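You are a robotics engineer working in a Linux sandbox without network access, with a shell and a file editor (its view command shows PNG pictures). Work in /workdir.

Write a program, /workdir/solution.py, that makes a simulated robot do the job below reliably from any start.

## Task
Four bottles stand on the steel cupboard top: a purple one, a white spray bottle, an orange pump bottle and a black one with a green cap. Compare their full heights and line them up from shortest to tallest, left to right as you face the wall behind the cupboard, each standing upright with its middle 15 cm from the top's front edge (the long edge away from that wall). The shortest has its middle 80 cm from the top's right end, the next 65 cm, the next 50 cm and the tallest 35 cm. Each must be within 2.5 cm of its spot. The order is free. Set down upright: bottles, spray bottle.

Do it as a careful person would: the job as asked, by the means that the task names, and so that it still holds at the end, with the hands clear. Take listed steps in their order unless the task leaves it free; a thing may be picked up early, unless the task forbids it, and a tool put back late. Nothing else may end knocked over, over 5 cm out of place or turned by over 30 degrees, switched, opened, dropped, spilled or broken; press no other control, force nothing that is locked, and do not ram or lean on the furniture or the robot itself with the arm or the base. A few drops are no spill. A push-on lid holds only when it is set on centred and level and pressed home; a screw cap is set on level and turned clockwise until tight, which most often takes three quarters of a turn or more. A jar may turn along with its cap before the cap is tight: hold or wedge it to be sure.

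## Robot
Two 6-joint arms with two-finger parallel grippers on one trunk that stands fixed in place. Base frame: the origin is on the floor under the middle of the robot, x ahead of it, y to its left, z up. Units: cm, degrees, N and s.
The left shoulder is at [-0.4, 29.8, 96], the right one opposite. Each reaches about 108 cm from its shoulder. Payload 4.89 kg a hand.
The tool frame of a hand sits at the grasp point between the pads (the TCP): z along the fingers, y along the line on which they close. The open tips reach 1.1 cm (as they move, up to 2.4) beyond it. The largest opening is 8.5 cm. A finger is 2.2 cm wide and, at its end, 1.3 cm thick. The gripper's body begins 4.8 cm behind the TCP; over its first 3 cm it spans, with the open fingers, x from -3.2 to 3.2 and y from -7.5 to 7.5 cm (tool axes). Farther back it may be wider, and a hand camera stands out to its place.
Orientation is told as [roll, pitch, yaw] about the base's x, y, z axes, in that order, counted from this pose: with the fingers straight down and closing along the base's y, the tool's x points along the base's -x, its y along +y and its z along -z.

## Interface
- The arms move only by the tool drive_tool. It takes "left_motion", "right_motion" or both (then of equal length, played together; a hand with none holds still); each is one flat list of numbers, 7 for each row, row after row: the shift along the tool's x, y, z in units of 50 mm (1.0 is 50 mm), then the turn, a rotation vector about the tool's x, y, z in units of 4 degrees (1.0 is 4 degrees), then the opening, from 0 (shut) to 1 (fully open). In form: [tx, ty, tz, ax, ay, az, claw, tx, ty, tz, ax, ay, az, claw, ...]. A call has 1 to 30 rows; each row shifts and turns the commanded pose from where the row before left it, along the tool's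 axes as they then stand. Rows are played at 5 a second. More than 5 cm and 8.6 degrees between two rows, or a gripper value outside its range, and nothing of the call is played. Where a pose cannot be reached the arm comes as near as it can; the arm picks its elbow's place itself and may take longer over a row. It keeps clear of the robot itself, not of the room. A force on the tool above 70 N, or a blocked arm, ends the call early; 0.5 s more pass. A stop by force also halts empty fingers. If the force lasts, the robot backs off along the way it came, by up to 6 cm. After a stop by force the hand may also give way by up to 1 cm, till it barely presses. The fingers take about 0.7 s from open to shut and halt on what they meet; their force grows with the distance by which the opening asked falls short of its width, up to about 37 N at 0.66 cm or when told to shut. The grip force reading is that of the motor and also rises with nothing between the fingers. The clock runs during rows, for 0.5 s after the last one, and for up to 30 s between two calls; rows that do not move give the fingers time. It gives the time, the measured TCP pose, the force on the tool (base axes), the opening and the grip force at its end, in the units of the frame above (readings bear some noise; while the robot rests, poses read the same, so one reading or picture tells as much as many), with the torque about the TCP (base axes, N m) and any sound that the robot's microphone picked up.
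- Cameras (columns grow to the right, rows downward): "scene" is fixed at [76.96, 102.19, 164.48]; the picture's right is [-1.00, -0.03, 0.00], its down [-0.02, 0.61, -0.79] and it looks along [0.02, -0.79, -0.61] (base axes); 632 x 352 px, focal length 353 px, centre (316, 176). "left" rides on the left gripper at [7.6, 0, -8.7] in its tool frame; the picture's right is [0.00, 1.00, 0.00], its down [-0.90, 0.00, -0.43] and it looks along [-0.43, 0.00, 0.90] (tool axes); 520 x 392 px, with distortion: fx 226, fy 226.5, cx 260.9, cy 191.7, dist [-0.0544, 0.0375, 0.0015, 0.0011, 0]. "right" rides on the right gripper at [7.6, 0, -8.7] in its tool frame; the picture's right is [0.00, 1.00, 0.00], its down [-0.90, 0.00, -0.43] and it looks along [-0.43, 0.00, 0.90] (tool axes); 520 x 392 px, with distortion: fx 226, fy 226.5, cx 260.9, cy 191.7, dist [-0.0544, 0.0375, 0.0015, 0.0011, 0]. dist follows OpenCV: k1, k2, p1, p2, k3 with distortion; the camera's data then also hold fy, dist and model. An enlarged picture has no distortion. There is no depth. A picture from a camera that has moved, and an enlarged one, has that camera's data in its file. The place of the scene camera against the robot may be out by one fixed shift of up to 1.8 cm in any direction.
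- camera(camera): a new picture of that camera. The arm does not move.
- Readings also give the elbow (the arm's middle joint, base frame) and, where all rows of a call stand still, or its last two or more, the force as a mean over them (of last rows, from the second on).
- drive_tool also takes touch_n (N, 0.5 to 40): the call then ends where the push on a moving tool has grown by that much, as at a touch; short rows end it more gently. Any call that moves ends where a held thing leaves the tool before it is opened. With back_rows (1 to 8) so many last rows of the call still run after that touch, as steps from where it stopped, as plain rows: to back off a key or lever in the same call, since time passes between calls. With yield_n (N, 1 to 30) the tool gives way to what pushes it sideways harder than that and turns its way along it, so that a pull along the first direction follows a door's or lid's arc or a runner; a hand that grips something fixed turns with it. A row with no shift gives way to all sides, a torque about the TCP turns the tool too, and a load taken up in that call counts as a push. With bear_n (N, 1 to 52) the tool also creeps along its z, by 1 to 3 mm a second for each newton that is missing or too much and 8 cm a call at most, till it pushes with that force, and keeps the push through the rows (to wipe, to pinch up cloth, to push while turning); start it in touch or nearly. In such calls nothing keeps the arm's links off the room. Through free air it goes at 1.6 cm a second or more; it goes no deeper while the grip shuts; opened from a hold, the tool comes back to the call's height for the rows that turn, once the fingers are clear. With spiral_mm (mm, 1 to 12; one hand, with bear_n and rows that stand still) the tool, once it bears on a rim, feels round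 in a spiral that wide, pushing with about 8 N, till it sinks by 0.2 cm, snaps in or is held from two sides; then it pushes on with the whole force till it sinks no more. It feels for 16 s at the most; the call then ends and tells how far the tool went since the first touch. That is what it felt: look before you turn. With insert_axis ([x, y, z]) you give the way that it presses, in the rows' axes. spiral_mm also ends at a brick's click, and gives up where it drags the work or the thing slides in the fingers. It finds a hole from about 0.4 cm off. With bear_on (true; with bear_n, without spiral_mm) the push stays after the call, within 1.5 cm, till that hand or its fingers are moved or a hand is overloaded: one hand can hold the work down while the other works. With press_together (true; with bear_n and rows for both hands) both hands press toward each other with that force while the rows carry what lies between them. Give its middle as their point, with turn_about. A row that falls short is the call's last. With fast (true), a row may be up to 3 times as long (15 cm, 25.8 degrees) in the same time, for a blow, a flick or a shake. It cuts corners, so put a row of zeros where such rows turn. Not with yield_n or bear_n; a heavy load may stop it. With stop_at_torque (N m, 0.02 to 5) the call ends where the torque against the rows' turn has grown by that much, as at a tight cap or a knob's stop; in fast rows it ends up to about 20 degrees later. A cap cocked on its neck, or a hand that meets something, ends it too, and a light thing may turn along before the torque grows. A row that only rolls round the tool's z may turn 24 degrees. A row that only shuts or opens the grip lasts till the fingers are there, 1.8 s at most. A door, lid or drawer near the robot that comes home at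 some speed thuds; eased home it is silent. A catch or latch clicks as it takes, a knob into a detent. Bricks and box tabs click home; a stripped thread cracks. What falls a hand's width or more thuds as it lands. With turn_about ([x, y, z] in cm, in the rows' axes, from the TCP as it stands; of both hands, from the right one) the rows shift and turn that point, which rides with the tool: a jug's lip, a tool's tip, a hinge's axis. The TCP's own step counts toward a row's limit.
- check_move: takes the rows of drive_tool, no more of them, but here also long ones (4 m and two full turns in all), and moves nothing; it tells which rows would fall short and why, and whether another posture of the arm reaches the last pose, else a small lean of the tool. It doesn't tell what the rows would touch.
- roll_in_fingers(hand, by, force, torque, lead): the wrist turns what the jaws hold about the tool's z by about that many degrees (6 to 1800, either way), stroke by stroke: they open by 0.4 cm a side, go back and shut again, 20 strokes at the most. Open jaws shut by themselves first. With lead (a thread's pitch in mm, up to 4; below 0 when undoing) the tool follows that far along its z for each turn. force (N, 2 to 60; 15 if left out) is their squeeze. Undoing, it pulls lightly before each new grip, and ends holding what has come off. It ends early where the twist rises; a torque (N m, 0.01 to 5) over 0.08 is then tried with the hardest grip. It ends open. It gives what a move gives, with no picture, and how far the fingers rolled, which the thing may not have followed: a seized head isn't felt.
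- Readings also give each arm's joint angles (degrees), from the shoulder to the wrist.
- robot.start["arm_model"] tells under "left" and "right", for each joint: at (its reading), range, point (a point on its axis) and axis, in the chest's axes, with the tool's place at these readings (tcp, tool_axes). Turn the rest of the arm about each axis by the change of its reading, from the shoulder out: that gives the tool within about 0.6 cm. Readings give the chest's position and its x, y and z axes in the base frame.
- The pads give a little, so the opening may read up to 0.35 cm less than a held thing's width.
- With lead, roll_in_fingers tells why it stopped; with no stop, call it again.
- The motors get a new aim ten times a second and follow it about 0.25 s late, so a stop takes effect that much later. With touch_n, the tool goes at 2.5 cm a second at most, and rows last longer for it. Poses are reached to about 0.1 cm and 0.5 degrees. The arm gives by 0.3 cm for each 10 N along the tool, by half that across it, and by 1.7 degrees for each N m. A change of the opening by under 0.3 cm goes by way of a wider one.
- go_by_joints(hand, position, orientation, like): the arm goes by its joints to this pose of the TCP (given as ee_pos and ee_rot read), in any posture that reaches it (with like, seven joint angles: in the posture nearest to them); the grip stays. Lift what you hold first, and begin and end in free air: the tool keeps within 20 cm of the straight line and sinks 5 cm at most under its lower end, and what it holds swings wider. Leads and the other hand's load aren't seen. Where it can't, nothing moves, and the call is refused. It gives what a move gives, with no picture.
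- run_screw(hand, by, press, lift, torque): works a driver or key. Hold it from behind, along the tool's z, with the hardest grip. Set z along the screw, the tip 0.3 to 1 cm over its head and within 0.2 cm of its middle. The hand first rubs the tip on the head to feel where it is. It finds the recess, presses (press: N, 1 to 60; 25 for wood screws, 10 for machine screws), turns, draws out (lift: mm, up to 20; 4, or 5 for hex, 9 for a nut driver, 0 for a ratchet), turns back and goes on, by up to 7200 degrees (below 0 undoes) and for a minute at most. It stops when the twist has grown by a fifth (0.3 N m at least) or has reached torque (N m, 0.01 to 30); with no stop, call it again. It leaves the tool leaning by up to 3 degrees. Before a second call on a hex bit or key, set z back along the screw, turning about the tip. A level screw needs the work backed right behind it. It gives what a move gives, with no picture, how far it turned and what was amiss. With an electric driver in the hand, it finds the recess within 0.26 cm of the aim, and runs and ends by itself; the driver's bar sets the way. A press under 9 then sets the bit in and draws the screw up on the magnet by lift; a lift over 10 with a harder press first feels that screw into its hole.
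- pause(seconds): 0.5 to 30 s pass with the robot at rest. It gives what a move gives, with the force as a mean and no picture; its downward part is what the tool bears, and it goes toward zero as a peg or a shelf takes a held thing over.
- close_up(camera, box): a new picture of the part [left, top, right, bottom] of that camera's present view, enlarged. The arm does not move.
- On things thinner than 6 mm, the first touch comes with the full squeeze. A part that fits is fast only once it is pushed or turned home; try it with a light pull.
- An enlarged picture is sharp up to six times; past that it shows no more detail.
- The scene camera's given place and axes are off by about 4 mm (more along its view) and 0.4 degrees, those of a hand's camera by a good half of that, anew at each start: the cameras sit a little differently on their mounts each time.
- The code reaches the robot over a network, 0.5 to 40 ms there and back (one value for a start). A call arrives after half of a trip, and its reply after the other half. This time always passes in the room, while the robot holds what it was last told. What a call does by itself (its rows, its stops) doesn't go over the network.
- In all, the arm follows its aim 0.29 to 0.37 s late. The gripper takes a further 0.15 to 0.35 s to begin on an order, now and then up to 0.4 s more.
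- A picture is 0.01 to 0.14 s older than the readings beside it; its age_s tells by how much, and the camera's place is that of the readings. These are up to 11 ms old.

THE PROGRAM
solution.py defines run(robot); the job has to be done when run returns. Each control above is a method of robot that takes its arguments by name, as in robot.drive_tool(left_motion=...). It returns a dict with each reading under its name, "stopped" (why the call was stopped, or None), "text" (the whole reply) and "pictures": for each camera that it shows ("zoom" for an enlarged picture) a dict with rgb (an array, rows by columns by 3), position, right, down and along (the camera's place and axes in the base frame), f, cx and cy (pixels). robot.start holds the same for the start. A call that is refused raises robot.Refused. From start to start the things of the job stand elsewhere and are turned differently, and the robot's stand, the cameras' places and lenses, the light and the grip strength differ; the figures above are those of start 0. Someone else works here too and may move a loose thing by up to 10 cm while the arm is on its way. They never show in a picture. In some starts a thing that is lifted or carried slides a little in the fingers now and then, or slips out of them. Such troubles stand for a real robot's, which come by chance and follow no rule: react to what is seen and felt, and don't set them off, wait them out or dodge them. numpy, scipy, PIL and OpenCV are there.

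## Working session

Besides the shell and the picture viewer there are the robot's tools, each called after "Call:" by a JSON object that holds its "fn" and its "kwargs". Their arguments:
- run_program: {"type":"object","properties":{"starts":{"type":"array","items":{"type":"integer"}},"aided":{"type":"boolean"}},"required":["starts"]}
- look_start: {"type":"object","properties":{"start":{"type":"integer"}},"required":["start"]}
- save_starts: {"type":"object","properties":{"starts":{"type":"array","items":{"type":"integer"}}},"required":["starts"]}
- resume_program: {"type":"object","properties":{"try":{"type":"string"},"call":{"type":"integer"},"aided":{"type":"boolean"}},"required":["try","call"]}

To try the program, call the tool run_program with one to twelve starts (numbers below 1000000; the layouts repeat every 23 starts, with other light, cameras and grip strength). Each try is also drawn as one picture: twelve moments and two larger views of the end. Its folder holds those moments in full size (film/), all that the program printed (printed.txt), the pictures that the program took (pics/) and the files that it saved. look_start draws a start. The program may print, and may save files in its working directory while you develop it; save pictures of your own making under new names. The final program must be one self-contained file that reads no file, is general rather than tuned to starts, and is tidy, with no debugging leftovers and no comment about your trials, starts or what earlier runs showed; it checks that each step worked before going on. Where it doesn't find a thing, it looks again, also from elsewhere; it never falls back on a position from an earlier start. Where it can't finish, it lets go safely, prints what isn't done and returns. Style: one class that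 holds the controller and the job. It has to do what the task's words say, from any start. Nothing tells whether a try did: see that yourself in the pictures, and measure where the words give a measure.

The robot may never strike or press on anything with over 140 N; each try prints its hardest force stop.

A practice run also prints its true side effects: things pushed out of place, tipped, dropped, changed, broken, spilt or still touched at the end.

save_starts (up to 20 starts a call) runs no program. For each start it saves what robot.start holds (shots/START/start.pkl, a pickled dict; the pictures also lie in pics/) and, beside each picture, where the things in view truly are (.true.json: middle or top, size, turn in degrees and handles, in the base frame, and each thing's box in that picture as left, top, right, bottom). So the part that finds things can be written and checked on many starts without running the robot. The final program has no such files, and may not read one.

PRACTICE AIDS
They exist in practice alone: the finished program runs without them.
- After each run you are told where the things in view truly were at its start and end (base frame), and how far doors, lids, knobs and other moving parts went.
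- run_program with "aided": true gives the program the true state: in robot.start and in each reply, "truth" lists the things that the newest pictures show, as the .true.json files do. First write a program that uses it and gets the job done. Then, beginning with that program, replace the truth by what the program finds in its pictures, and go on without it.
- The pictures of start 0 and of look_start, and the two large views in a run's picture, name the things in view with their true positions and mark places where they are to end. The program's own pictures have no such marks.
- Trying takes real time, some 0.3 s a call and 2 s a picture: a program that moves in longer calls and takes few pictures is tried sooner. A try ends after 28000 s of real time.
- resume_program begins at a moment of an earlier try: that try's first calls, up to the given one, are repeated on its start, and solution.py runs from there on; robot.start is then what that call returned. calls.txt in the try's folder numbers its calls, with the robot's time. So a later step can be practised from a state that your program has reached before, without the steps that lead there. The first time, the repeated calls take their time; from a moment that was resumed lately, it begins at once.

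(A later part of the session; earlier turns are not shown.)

View /workdir/v/m0.png

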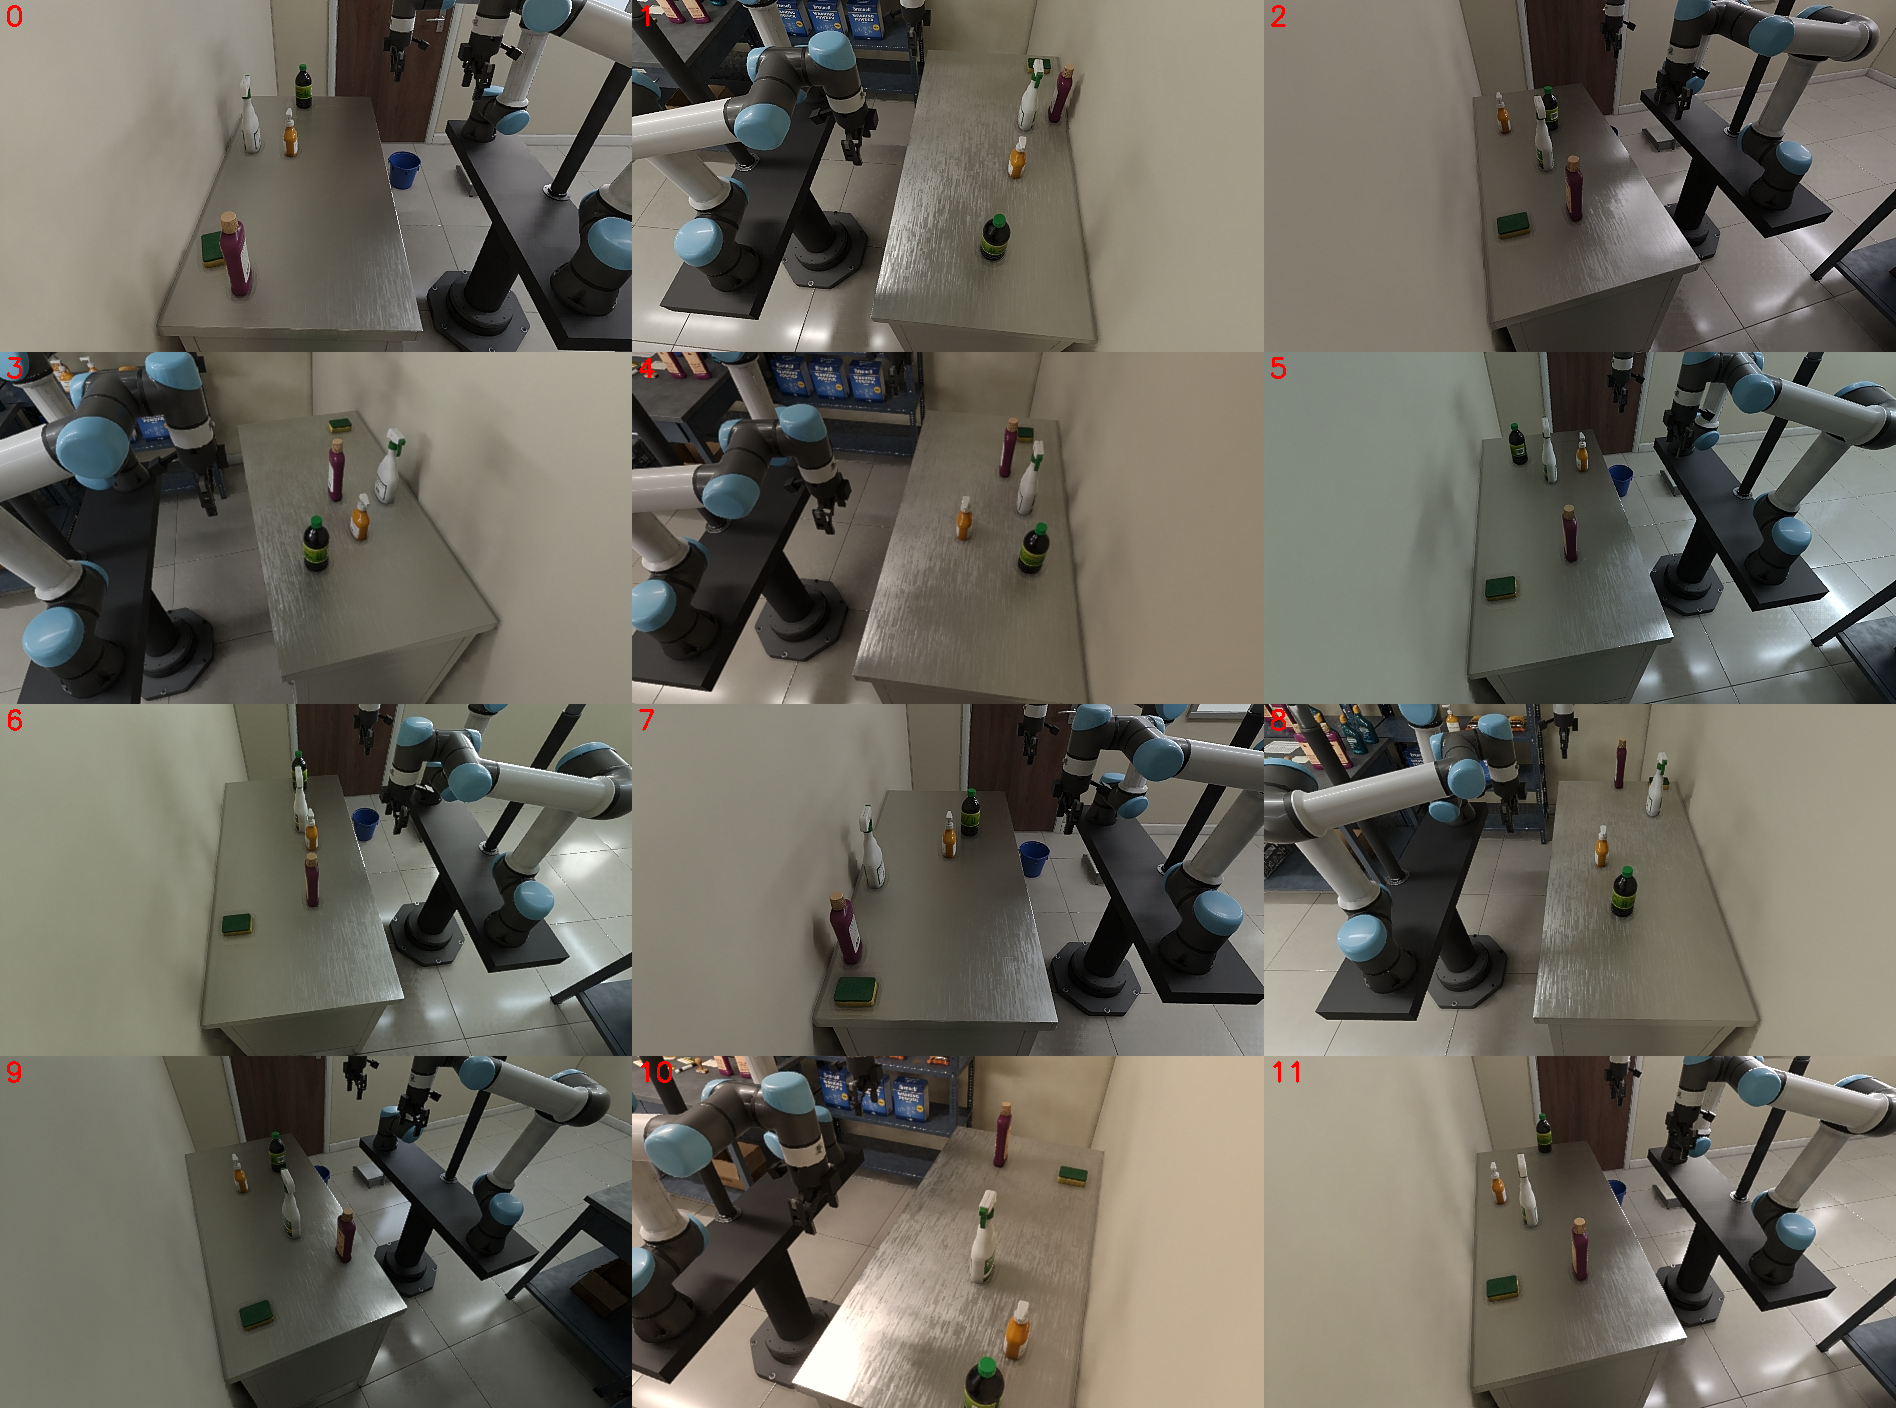

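View /workdir/v/m1.png

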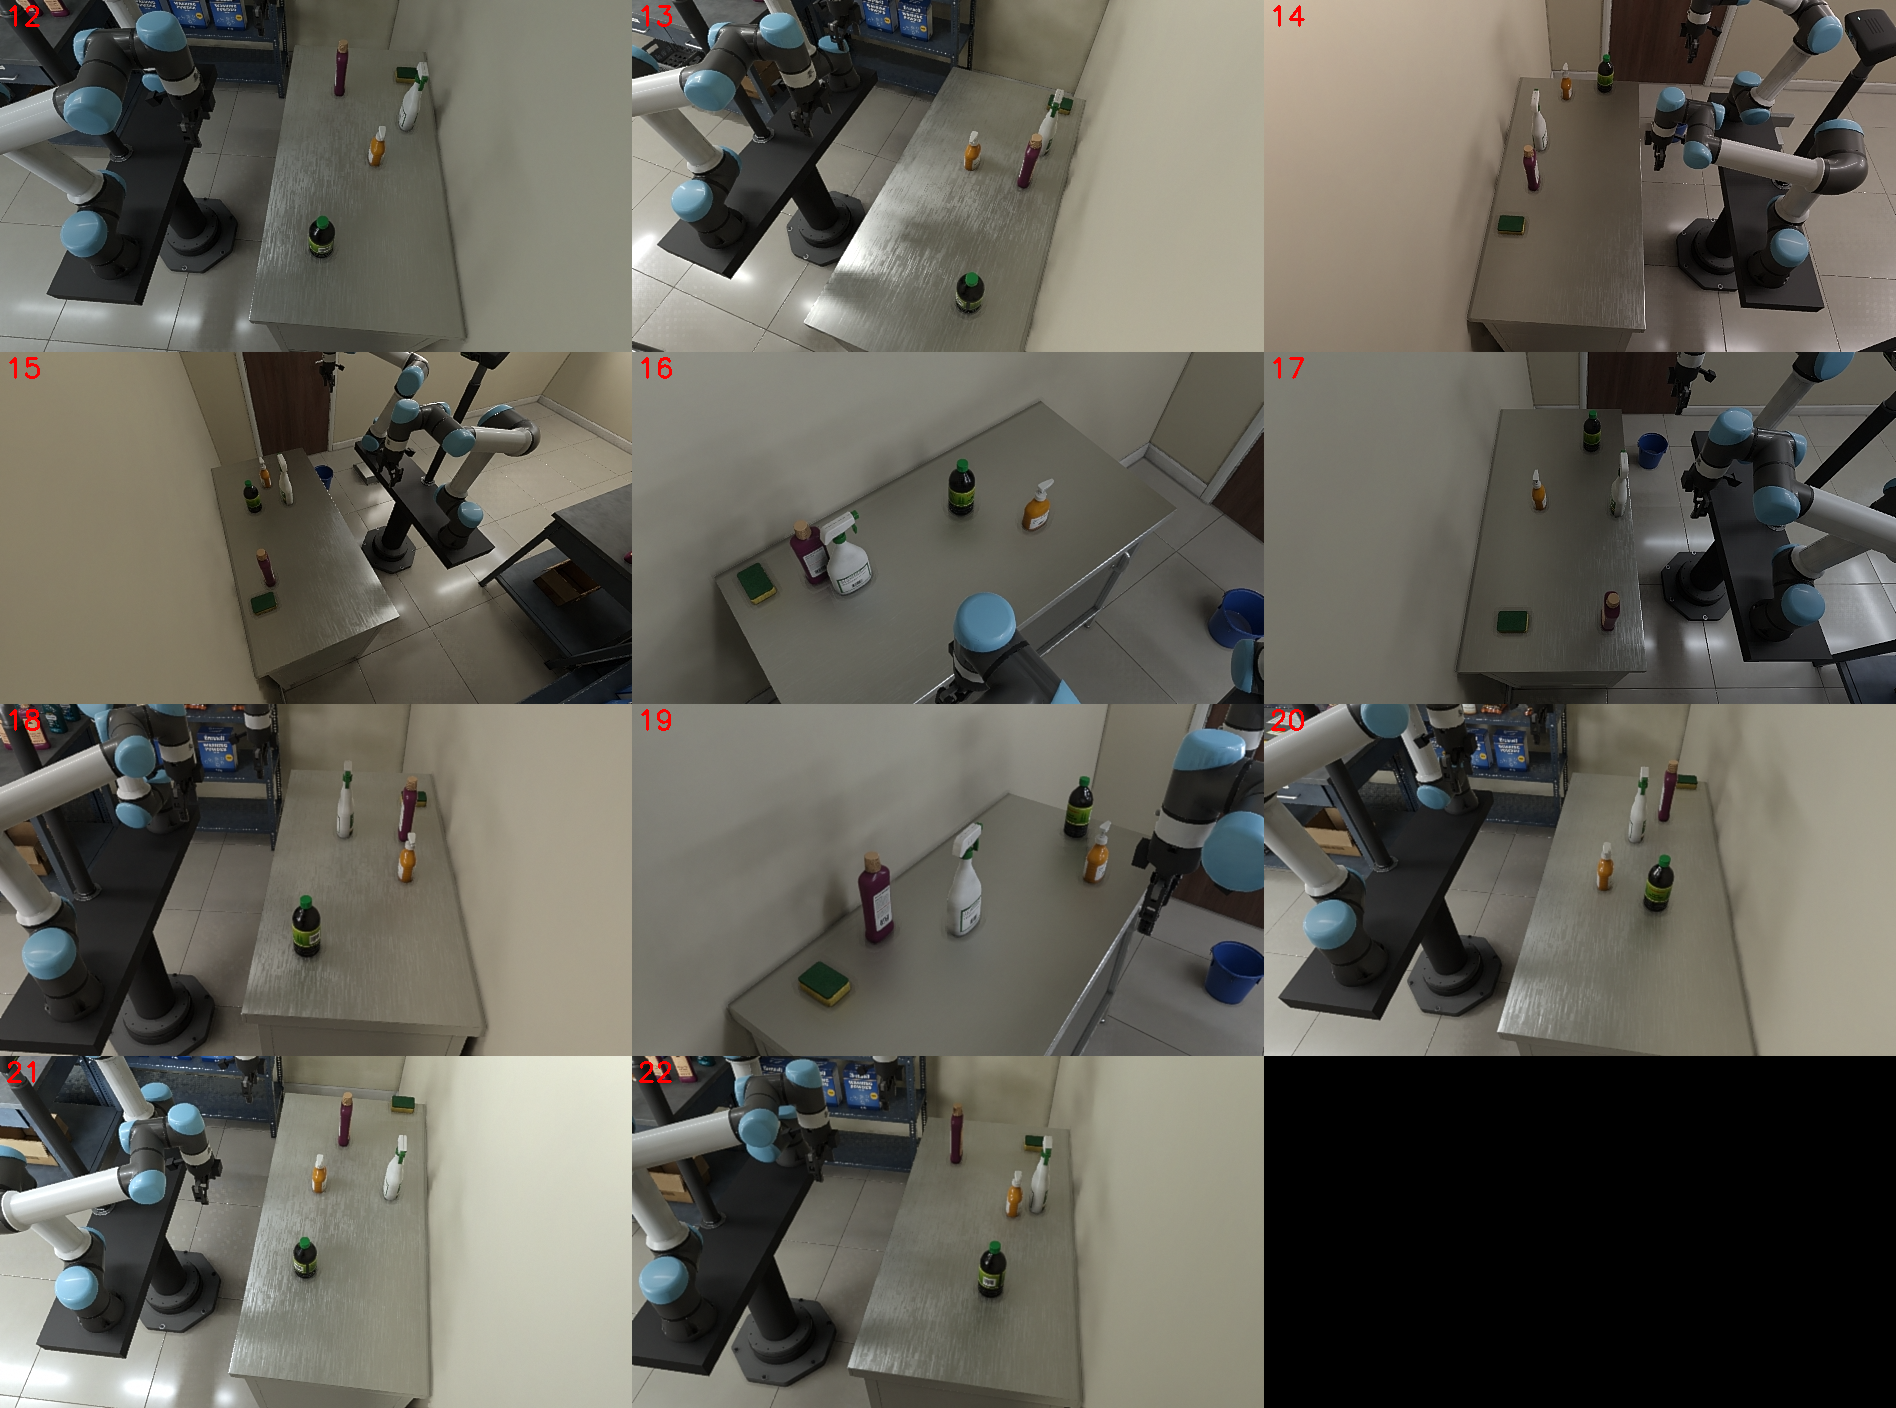

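```bash
cd /workdir; cat > devlib.py <<'E'
import numpy as np, pickle, time
from scipy.spatial.transform import Rotation as Rot
R0=np.diag([-1.,1,-1])
def rpy(r): return Rot.from_euler('xyz',r,degrees=True).as_matrix()@R0
def ori(tilt,yaw): return rpy([0,-(90-tilt),yaw])
class Dev:
    def __init__(s,robot):
        s.r=robot; s.st=robot.start; s.claw={'left':1.,'right':1.}; s.n=0
    def pose(s,h): return np.array(s.st[h+'_ee_pos']), rpy(s.st[h+'_ee_rot'])
    def move(s,h,p,R=None,step=3.5,ang=7,claw=None,**kw):
        p0,Ra=s.pose(h); p=np.array(p,float)
        if R is None: R=Ra
        if claw is not None: s.claw[h]=claw
        rv=Rot.from_matrix(Ra.T@R).as_rotvec()
        n=max(1,int(np.ceil(max(np.linalg.norm(p-p0)/step,np.degrees(np.linalg.norm(rv))/ang))))
        rows=[]
        for i in range(n):
            Ri=Ra@Rot.from_rotvec(rv*i/n).as_matrix()
            rows.append([*(Ri.T@(p-p0)/n/5),*(np.degrees(rv)/n/4),s.claw[h]])
        for i in range(0,n,30):
            t=time.time()
            s.st=s.r.drive_tool(**{h+'_motion':[float(v) for r in rows[i:i+30] for v in r]},**kw)
            if s.st['stopped']: print('STOP',s.st['stopped']); break
        print(h,'->',p.round(2),'got',s.st[h+'_ee_pos'],s.st[h+'_ee_rot'],s.st[h+'_joint angles'],'F',s.st[h+'_wrist_force'],'gap',s.st[h+'_finger_gap'],'pics',list(s.st.get('pictures',{})),'t',s.st['time'],round(time.time()-t,2))
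        return s.st
    def save(s,name,pic,**extra):
        pickle.dump(dict(pic=dict(pic),**extra),open(name+'.pkl','wb'))
def project(pic,P):
    d=np.atleast_2d(P)-pic['position']
    z=d@pic['along']; x=d@pic['right']/z; y=d@pic['down']/z
    if 'dist' in pic:
        k1,k2,p1,p2,k3=pic['dist']; r2=x*x+y*y; g=1+k1*r2+k2*r2*r2+k3*r2**3
        x,y=x*g+2*p1*x*y+p2*(r2+2*x*x), y*g+p1*(r2+2*y*y)+2*p2*x*y
    return np.stack([pic['cx']+pic['f']*x,pic['cy']+pic.get('fy',pic['f'])*y],-1)
E
cat > ex1.py <<'E'
def run(robot):
    d=Dev(robot)
    T={t['name']:t for t in robot.start['truth']} if isinstance(robot.start['truth'],list) else robot.start['truth']
    print(robot.start['truth'])
    names=['hand wash bottle','black disinfectant bottle','bathroom cleaner bottle','spray bottle']
    def shots(h,tag):
        t=time.time()
        rep=robot.camera(camera=h); pic=rep['pictures'][h]
        print('cam',time.time()-t,list(rep), rep.get('time'))
        d.save(f'{tag}_full',pic,truth=T)
        H,W=pic['rgb'].shape[:2]
        for n in names:
            c=np.array(T[n]['centre']); 
            P=np.array([[c[0]+a,c[1]+b,z] for a in(-4,4) for b in(-7,7) for z in (89,T[n]['foot_top_z'][1]+5)])
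            uv=project(pic,P); box=[*uv.min(0),*uv.max(0)]
            box=[int(np.clip(v,0,m)) for v,m in zip(box,(W,H,W,H))]
            if box[2]-box[0]<20 or box[3]-box[1]<20: continue
            t=time.time()
            rep=robot.close_up(camera=h,box=box); z=rep['pictures']['zoom']
            print(n,box,z['rgb'].shape,z['f'],z['cx'],z['cy'],time.time()-t,list(z))
            d.save(f'{tag}_{n.split()[0]}',z,truth=T)
    d.move('right',[40,-50,128])
    d.move('left',[50,30,125],ori(30,0))
    d.move('left',[52,28,108],ori(20,0)); shots('left','a')
    d.move('left',[52,-8,108],ori(20,0)); shots('left','b')
    d.move('left',[50,30,130],ori(60,0)); shots('left','c')
    print(d.st['text'])
E
cat devlib.py ex1.py > solution.py
```

```text
(no output)
```

Call:
{"fn": "run_program", "kwargs": {"starts": [20], "aided": true}}

```text
start 20: the program ran to its end; ended at 14 s after 20 calls; force stops 0; side effects: none; picture: runs/003_start20/film.png
truly, at the start (base frame, cm): hand wash bottle middle [75.7, -8.0, 96.8], turned 90.0 degrees; steel cupboard top top [84.2, 0.0, 90.0], turned -90.0 degrees; black disinfectant bottle middle [92.0, -14.9, 99.5], turned -15.0 degrees; bathroom cleaner bottle middle [95.3, 31.3, 101.5], turned 90.0 degrees; spray bottle middle [85.1, 18.0, 103.5], turned 90.0 degrees; spray bottle trigger middle [85.1, 14.4, 112.5], turned to -0.0 degrees (shut 0.0, open 20.0); hand wash bottle pump middle [75.7, -9.0, 105.8], slid to -0.0 (shut 0.0, open 1.3)
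truly, at the end (base frame, cm): hand wash bottle middle [75.7, -8.0, 96.8], turned 90.0 degrees; steel cupboard top top [84.2, 0.0, 90.0], turned -90.0 degrees; black disinfectant bottle middle [92.0, -14.9, 99.5], turned -15.0 degrees; bathroom cleaner bottle middle [95.3, 31.3, 101.5], turned 90.0 degrees; spray bottle middle [85.1, 18.0, 103.5], turned 90.0 degrees; spray bottle trigger middle [85.1, 14.4, 112.5], turned to -0.0 degrees (shut 0.0, open 20.0)
truly, parts that move: spray bottle trigger turns from 0 (shut) to 20 (open) degrees: -0 at the start, -0 to -0 on the way, -0 at the end; hand wash bottle pump slides from 0 (shut) to 13 (open) mm: -0 at the start, -0 to -0 on the way, -0 at the end
 [51.58, -7.76, 108.32] [0.7, -69.7, -0.5] [51.2, 26.2, 0.0, 105.4, 191.0, 137.2, 23.2] F [-0.5, -0.2, -0.3] gap 8.48 pics [] t 10.3 2.94
cam 1.019925832748413 ['stopped', 'text', 'taken', 'truth', 'pictures'] None
hand wash bottle [206, 56, 312, 204] (392, 520, 3) 588.1 265.2 359.5 0.9171633720397949 ['position', 'right', 'down', 'along', 'f', 'cx', 'cy', 'age_s', 'rgb']
black disinfectant bottle [191, 96, 260, 218] (392, 520, 3) 717.8 374.2 307.8 0.7664859294891357 ['position', 'right', 'down', 'along', 'f', 'cx', 'cy', 'age_s', 'rgb']
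bathroom cleaner bottle [381, 101, 470, 231] (392, 520, 3) 669.7 -234.8 274.0 0.8089931011199951 ['position', 'right', 'down', 'along', 'f', 'cx', 'cy', 'age_s', 'rgb']
spray bottle [346, 83, 448, 267] (392, 520, 3) 473.4 -29.2 232.1 0.8511579036712646 ['position', 'right', 'down', 'along', 'f', 'cx', 'cy', 'age_s', 'rgb']
left -> [ 50.  30. 130.] got [50.18, 29.68, 129.7] [-0.7, -30.4, -0.2] [-2.6, -20.9, 0.0, 96.4, 105.8, 87.9, -2.4] F [0.2, 0.0, -0.5] gap 8.48 pics [] t 13.8 2.55
cam 1.2776305675506592 ['stopped', 'text', 'taken', 'truth', 'pictures'] None
hand wash bottle [22, 112, 147, 202] (392, 520, 3) 922.4 991.1 341.4 0.8491218090057373 ['position', 'right', 'down', 'along', 'f', 'cx', 'cy', 'age_s', 'rgb']
black disinfectant bottle [42, 159, 147, 252] (392, 520, 3) 933.0 959.6 138.7 0.7635114192962646 ['position', 'right', 'down', 'along', 'f', 'cx', 'cy', 'age_s', 'rgb']
bathroom cleaner bottle [240, 166, 301, 273] (392, 520, 3) 825.3 224.8 93.7 0.8863840103149414 ['position', 'right', 'down', 'along', 'f', 'cx', 'cy', 'age_s', 'rgb']
spray bottle [162, 141, 247, 279] (392, 520, 3) 634.0 420.2 143.9 0.8786799907684326 ['position', 'right', 'down', 'along', 'f', 'cx', 'cy', 'age_s', 'rgb']
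time: 13.8
left_ee_pos: [50.18, 29.68, 129.7]
left_ee_rot: [-0.7, -30.4, -0.2]
left_wrist_force: [0.2, 0.0, -0.5]
left_torque: [-0.02, -0.02, 0.03]
left_finger_gap: 8.48
left_grasp_force: 0.1
left_joint angles: [-2.6, -20.9, 0.0, 96.4, 105.8, 87.9, -2.4]
left_elbow: [-9.22, 40.89, 135.49]
right_ee_pos: [39.92, -49.85, 128.01]
right_ee_rot: [0.0, 0.0, 0.0]
right_wrist_force: [0.2, 0.3, -0.3]
right_torque: [0.02, -0.02, 0.0]
right_finger_gap: 8.5
right_grasp_force: 0.0
right_joint angles: [-35.7, -18.8, 0.0, 84.8, 66.0, 90.0, -35.7]
right_elbow: [-4.63, -33.38, 136.29]
left joints allow a turn about the tool's z of: [170.0, -170.0]
chest position: [0.0, -0.01, 96.0]
chest axes: [[1.0, 0.0, 0.0], [0.0, 1.0, 0.0], [0.0, 0.0, 1.0]]
```

```bash
cd /workdir; ls -R runs/003_start20 | head -80; cat runs/003_start20/printed.txt | cut -c1-400 | head -20; cat runs/003_start20/calls.txt | cut -c1-200; python3 - <<'E'
import pickle,cv2,numpy as np
def L(n): return pickle.load(open(f'runs/003_start20/{n}.pkl','rb'))['pic']['rgb'][::-1,::-1,::-1]
cv2.imwrite('v/a.png',np.vstack([np.hstack([L('a_full'),L('b_full'),L('c_full')]),np.hstack([L('a_bathroom'),L('a_spray'),L('c_spray')]),np.hstack([L('b_hand'),L('b_black'),L('c_bathroom')])]))
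E
```

```text
runs/003_start20:
a_bathroom.pkl
a_black.pkl
a_full.pkl
a_hand.pkl
a_spray.pkl
b_bathroom.pkl
b_black.pkl
b_full.pkl
b_hand.pkl
b_spray.pkl
c_bathroom.pkl
c_black.pkl
c_full.pkl
c_hand.pkl
c_spray.pkl
calls.txt
film
film.png
pics
printed.txt
solution.py

runs/003_start20/film:
00_0s.png
01_0s.png
02_6s.png
03_6s.png
04_6s.png
05_6s.png
06_14s.png
07_14s.png
08_14s.png
09_14s.png
10_14s.png
11_14s.png

runs/003_start20/pics:
000_left.json
000_left.png
000_right.json
000_right.png
000_scene.json
000_scene.png
005_left.json
005_left.png
006_zoom.json
006_zoom.png
007_zoom.json
007_zoom.png
008_zoom.json
008_zoom.png
009_zoom.json
009_zoom.png
011_left.json
011_left.png
012_zoom.json
012_zoom.png
013_zoom.json
013_zoom.png
014_zoom.json
014_zoom.png
015_zoom.json
015_zoom.png
018_left.json
018_left.png
019_zoom.json
019_zoom.png
020_zoom.json
020_zoom.png
021_zoom.json
021_zoom.png
022_zoom.json
022_zoom.png
[{'name': 'hand wash bottle', 'centre': [75.7, -8.0, 96.8], 'size': [7.8, 5.0, 13.7], 'yaw': 90.0, 'tilt': 0, 'foot_top_z': [90.0, 103.7]}, {'name': 'steel cupboard top', 'top': [84.2, 0.0, 90.0], 'size': [119.0, 57.6], 'yaw': -90.0}, {'name': 'black disinfectant bottle', 'centre': [92.0, -14.9, 99.5], 'size': [7.4, 7.4, 19.1], 'yaw': -15.0, 'tilt': 0, 'foot_top_z': [90.0, 109.1]}, {'name': 'bathr
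right -> [ 40. -50. 128.] got [39.91, -49.87, 128.03] [0.2, -0.1, 0.0] [-35.9, -18.8, 0.0, 84.7, 65.9, 89.8, -35.9] F [0.3, 0.6, 0.7] gap 8.5 pics [] t 3.1 2.79
left -> [ 50.  30. 125.] got [49.91, 29.91, 125.02] [-0.3, -60.2, 0.1] [-3.6, -30.9, 0.0, 126.9, 156.1, 86.6, -1.7] F [0.3, -0.1, 0.5] gap 8.48 pics [] t 5.6 2.22
left -> [ 52.  28. 108.] got [52.2, 28.13, 107.81] [0.4, -69.9, -0.1] [1.5, -3.7, 0.0, 147.6, 213.7, 91.7, 0.5] F [0.1, 0.9, -0.9] gap 8.48 pics [] t 7.2 2.0
cam 1.3937187194824219 ['stopped', 'text', 'taken', 'truth', 'pictures'] None
hand wash bottle [0, 40, 93, 211] (392, 520, 3) 508.0 609.1 347.7 1.2283999919891357 ['position', 'right', 'down', 'along', 'f', 'cx', 'cy', 'age_s', 'rgb']
black disinfectant bottle [9, 98, 115, 221] (392, 520, 3) 705.9 846.3 299.1 0.8724014759063721 ['position', 'right', 'down', 'along', 'f', 'cx', 'cy', 'age_s', 'rgb']
bathroom cleaner bottle [242, 102, 307, 235] (392, 520, 3) 661.2 219.9 264.7 0.9101953506469727 ['position', 'right', 'down', 'along', 'f', 'cx', 'cy', 'age_s', 'rgb']
spray bottle [160, 85, 246, 272] (392, 520, 3) 466.3 381.5 224.1 0.8656561374664307 ['position', 'right', 'down', 'along', 'f', 'cx', 'cy', 'age_s', 'rgb']
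left -> [ 52.  -8. 108.] got [51.58, -7.76, 108.32] [0.7, -69.7, -0.5] [51.2, 26.2, 0.0, 105.4, 191.0, 137.2, 23.2] F [-0.5, -0.2, -0.3] gap 8.48 pics [] t 10.3 2.94
cam 1.019925832748413 ['stopped', 'text', 'taken', 'truth', 'pictures'] None
hand wash bottle [206, 56, 312, 204] (392, 520, 3) 588.1 265.2 359.5 0.9171633720397949 ['position', 'right', 'down', 'along', 'f', 'cx', 'cy', 'age_s', 'rgb']
black disinfectant bottle [191, 96, 260, 218] (392, 520, 3) 717.8 374.2 307.8 0.7664859294891357 ['position', 'right', 'down', 'along', 'f', 'cx', 'cy', 'age_s', 'rgb']
bathroom cleaner bottle [381, 101, 470, 231] (392, 520, 3) 669.7 -234.8 274.0 0.8089931011199951 ['position', 'right', 'down', 'along', 'f', 'cx', 'cy', 'age_s', 'rgb']
spray bottle [346, 83, 448, 267] (392, 520, 3) 473.4 -29.2 232.1 0.8511579036712646 ['position', 'right', 'down', 'along', 'f', 'cx', 'cy', 'age_s', 'rgb']
left -> [ 50.  30. 130.] got [50.18, 29.68, 129.7] [-0.7, -30.4, -0.2] [-2.6, -20.9, 0.0, 96.4, 105.8, 87.9, -2.4] F [0.2, 0.0, -0.5] gap 8.48 pics [] t 13.8 2.55
cam 1.2776305675506592 ['stopped', 'text', 'taken', 'truth', 'pictures'] None
hand wash bottle [22, 112, 147, 202] (392, 520, 3) 922.4 991.1 341.4 0.8491218090057373 ['position', 'right', 'down', 'along', 'f', 'cx', 'cy', 'age_s', 'rgb']
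black disinfectant bottle [42, 159, 147, 252] (392, 520, 3) 933.0 959.6 138.7 0.7635114192962646 ['position', 'right', 'down', 'along', 'f', 'cx', 'cy', 'age_s', 'rgb']
bathroom cleaner bottle [240, 166, 301, 273] (392, 520, 3) 825.3 224.8 93.7 0.8863840103149414 ['position', 'right', 'down', 'along', 'f', 'cx', 'cy', 'age_s', 'rgb']
1 3.1 s drive_tool
2 5.6 s drive_tool
3 7.2 s drive_tool
4 7.3 s camera
5 7.3 s close_up
6 7.4 s close_up
7 7.4 s close_up
8 7.5 s close_up
9 10.3 s drive_tool
10 10.4 s camera
11 10.4 s close_up
12 10.5 s close_up
13 10.5 s close_up
14 10.6 s close_up
15 13.8 s drive_tool
16 13.9 s camera
17 13.9 s close_up
18 14.0 s close_up
19 14.0 s close_up
20 14.1 s close_up
```

View /workdir/v/a.png

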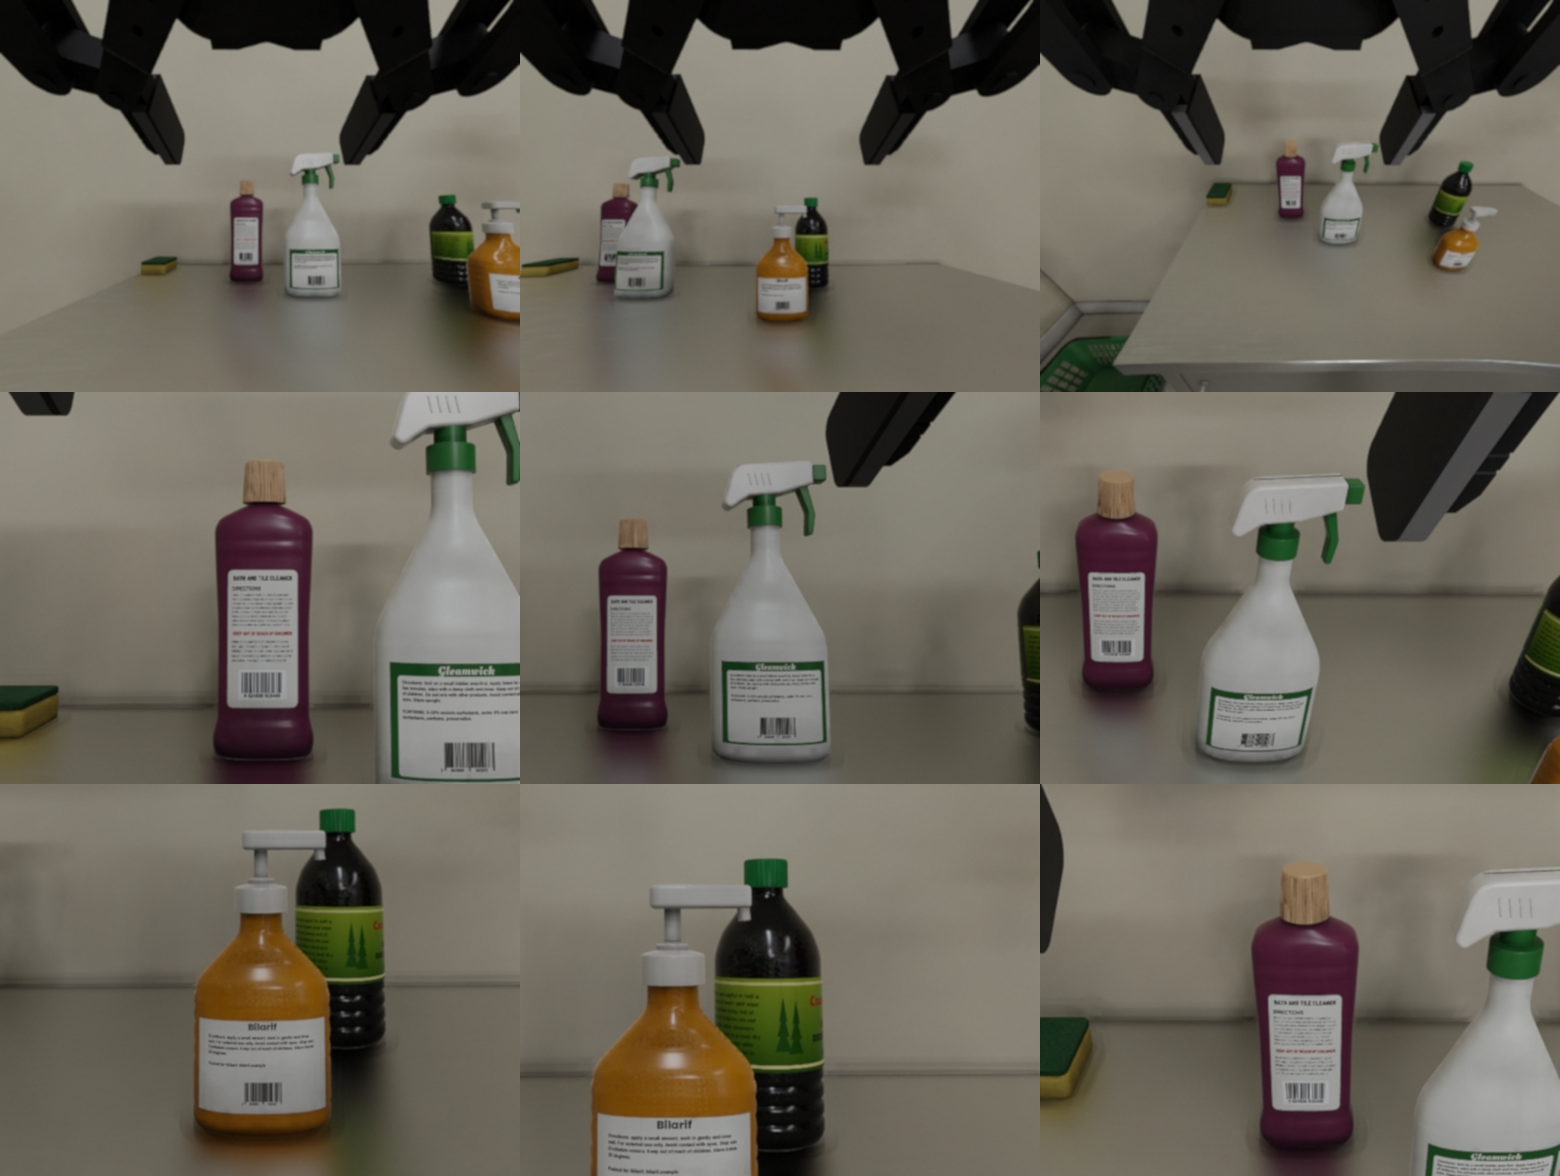

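```bash
cd /workdir; cat > rect.py <<'E'
import pickle,cv2,numpy as np
from devlib import *
def rect(fn,name,S=36):
    d=pickle.load(open(fn,'rb')); pic=d['pic']; c=np.array(d['truth'][name]['centre'])
    v=c-pic['position']; v[2]=0; v/=np.linalg.norm(v); r=np.array([v[1],-v[0],0])
    a,z=np.meshgrid(np.arange(-7*S,7*S)/S,np.arange(29*S,-1*S,-1)/S)
    P=np.array([c[0],c[1],90])+a[...,None]*r+z[...,None]*np.array([0,0,1.])
    uv=project(pic,P.reshape(-1,3)).reshape(*a.shape,2).astype(np.float32)
    im=cv2.remap(pic['rgb'][:,:,::-1],uv[...,0]-.5,uv[...,1]-.5,cv2.INTER_CUBIC)
    im=np.clip(im*1.5,0,255).astype(np.uint8)
    o=im.copy()
    for k in range(-7,8): cv2.line(o,((k+7)*S,0),((k+7)*S,9999),(255,0,0) if k else (0,0,255),1)
    for k in range(0,29): cv2.line(o,(0,(29-k)*S),(9999,(29-k)*S),(255,0,0) if k%5 else (0,0,255),1)
    im=cv2.addWeighted(im,.7,o,.3,0)
    for k in range(0,29): cv2.putText(im,str(k),(2,(29-k)*S+4),0,.45,(0,255,255),1)
    return im
R='runs/003_start20/'
cv2.imwrite('v/a.png',np.hstack([rect(R+'b_hand.pkl','hand wash bottle'),rect(R+'b_black.pkl','black disinfectant bottle'),rect(R+'a_bathroom.pkl','bathroom cleaner bottle'),rect(R+'a_spray.pkl','spray bottle')]))
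E
python3 rect.py
```

```text
(no output)
```

View /workdir/v/a.png

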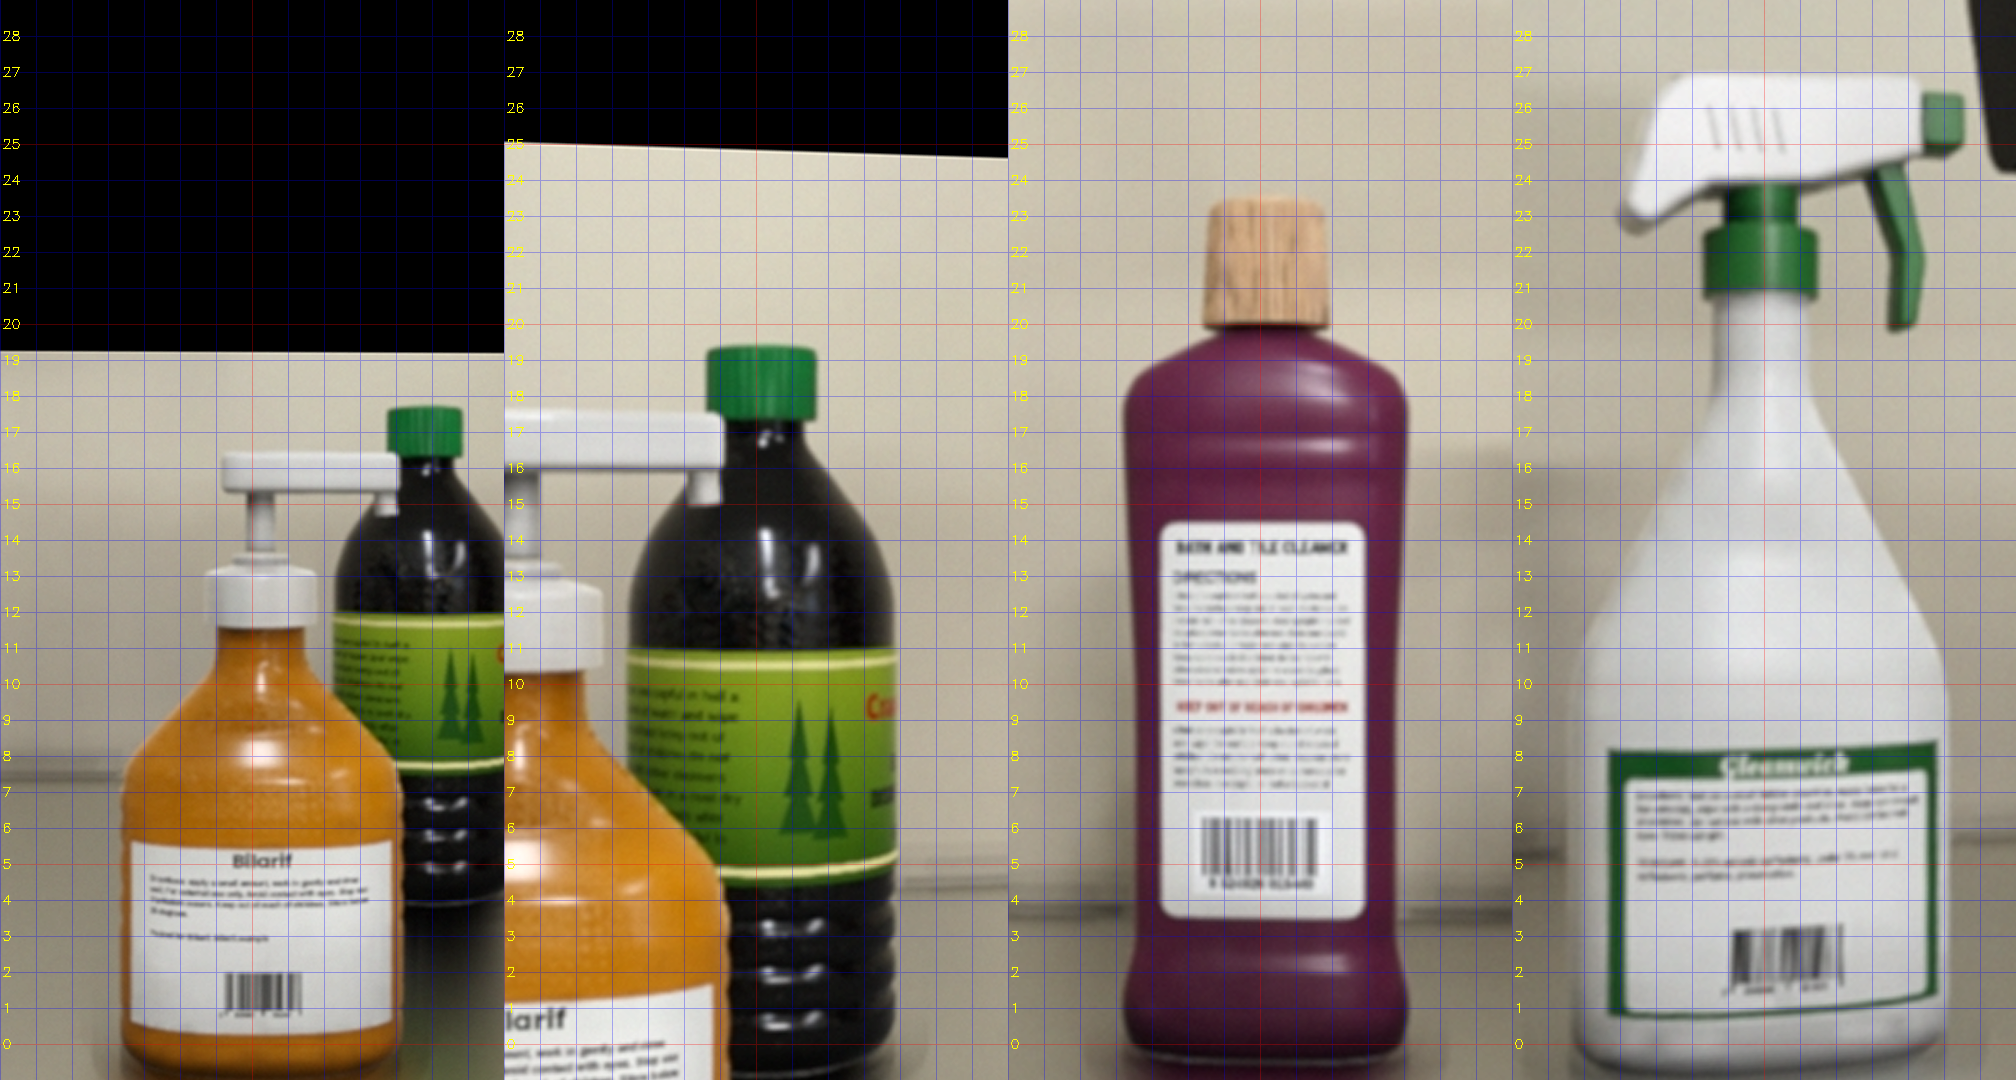

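View /workdir/runs/003_start20/film.png

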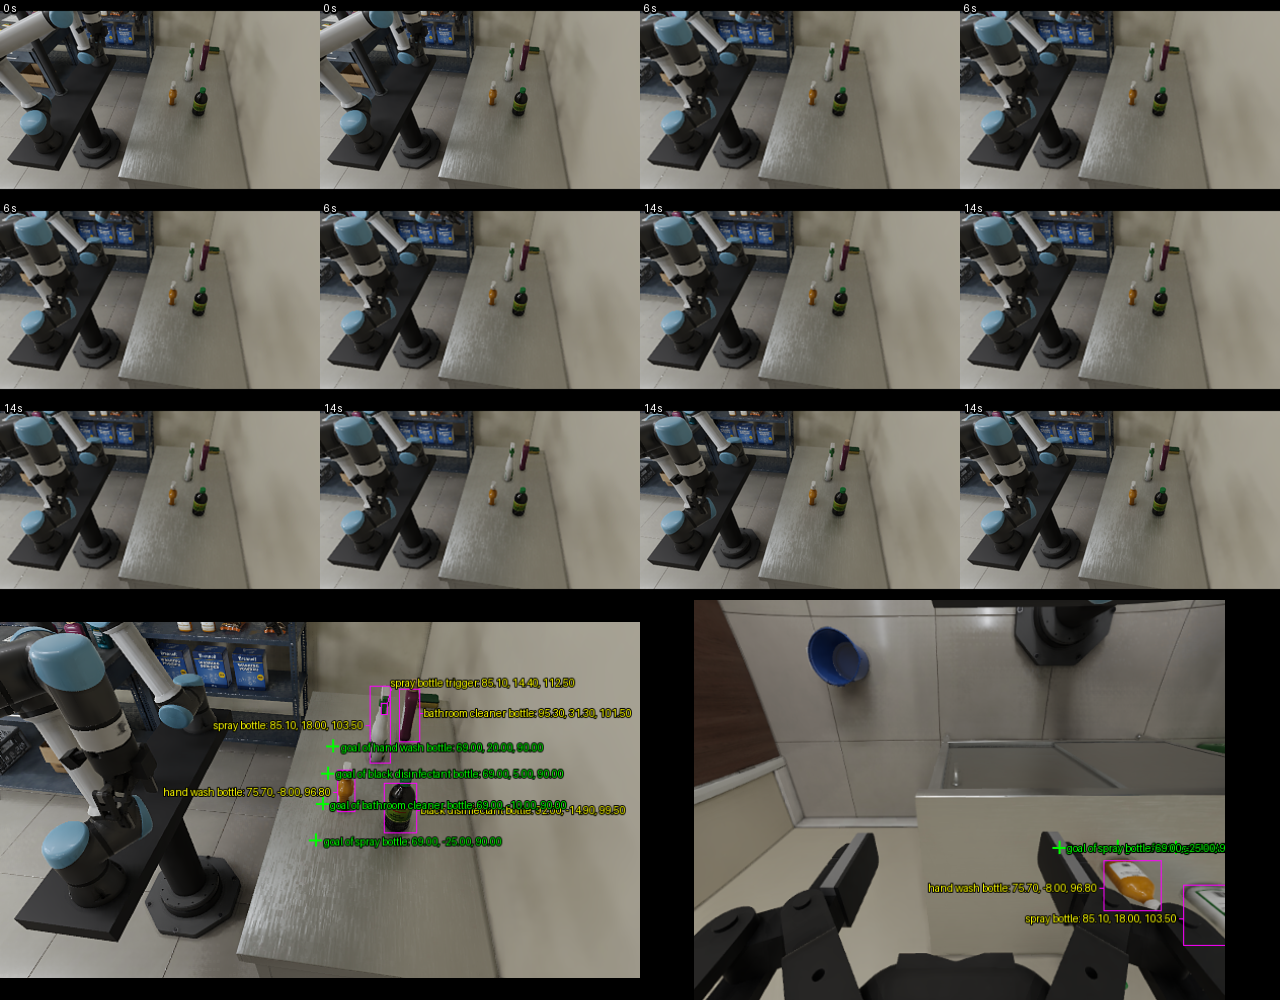

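```bash
cd /workdir; cat > ex2.py <<'E'
def run(robot):
    d=Dev(robot)
    T={t['name']:t for t in robot.start['truth']}
    def rd(h,tag):
        s=d.st; print('   ',tag,s[h+'_ee_pos'],s[h+'_ee_rot'],'F',s[h+'_wrist_force'],'T',s[h+'_torque'],'gap',s[h+'_finger_gap'],s[h+'_grasp_force'],s['stopped'],s['time'])
    def claw(h,c):
        d.claw[h]=c; d.st=robot.drive_tool(**{h+'_motion':[0,0,0,0,0,0,c]}); rd(h,f'claw {c:.2f}')
    def pause(h):
        d.st=robot.pause(seconds=0.6); rd(h,'pause')
    def shot(h,tag,name):
        rep=robot.camera(camera=h); d.save(tag+'_hand',rep['pictures'][h])
        uv=project(robot.start['pictures']['scene'],np.array(d.st[h+'_ee_pos'])+[-8,0,-2])[0]
        rep=robot.close_up(camera='scene',box=[int(uv[0]-90),max(0,int(uv[1]-50)),int(uv[0]+90),int(uv[1]+50)]); d.save(tag+'_scene',rep['pictures']['zoom'])
        print('    truth',[t for t in rep['truth'] if t['name'].startswith(name)])
    def trial(h,name,z,tilt,yaw,gap,rise=0):
        tag=name.split()[0]; print('==',name)
        c=np.array(T[name]['centre']); R=ori(tilt,yaw); g=np.array([c[0],c[1],90+z]); pre=g-12*R[:,2]
        d.move(h,[pre[0],pre[1],130],R,claw=gap/8.5); d.move(h,pre,R); pause(h); pause(h)
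        d.move(h,g-4*R[:,2],R,step=2);pause(h); d.move(h,g,R,step=1); pause(h); shot(h,tag+'0',name)
        if rise:
            claw(h,4.4/8.5); d.move(h,g+[0,0,rise],R,step=.3,claw=3.5/8.5); pause(h); g=g+[0,0,rise]
        claw(h,0); pause(h); shot(h,tag+'1',name)
        d.move(h,g+[0,0,3],R,step=.6); pause(h); pause(h); shot(h,tag+'2',name)
        d.move(h,g+[0,0,-1],R,step=.3,touch_n=2); print(d.st['text']); pause(h); pause(h)
        if rise:
            claw(h,3.6/8.5); g=g-[0,0,rise]; d.move(h,g,R,step=.3,claw=4.4/8.5)
        claw(h,gap/8.5); pause(h)
        d.move(h,pre,R,step=2); shot(h,tag+'3',name); d.move(h,[pre[0],pre[1],130],R)
    d.move('right',[38,-45,132],ori(45,15)); d.move('left',[38,45,132],ori(45,-15))
    trial('left','spray bottle',17.7,20,-10,6,1.5)
    trial('left','bathroom cleaner bottle',21.6,30,0,7)
    d.move('left',[38,45,132],ori(45,-15))
    trial('right','hand wash bottle',12.2,30,10,6.5)
    trial('right','black disinfectant bottle',18.1,40,25,7)
E
cat devlib.py ex2.py > solution.py
```

```text
(no output)
```

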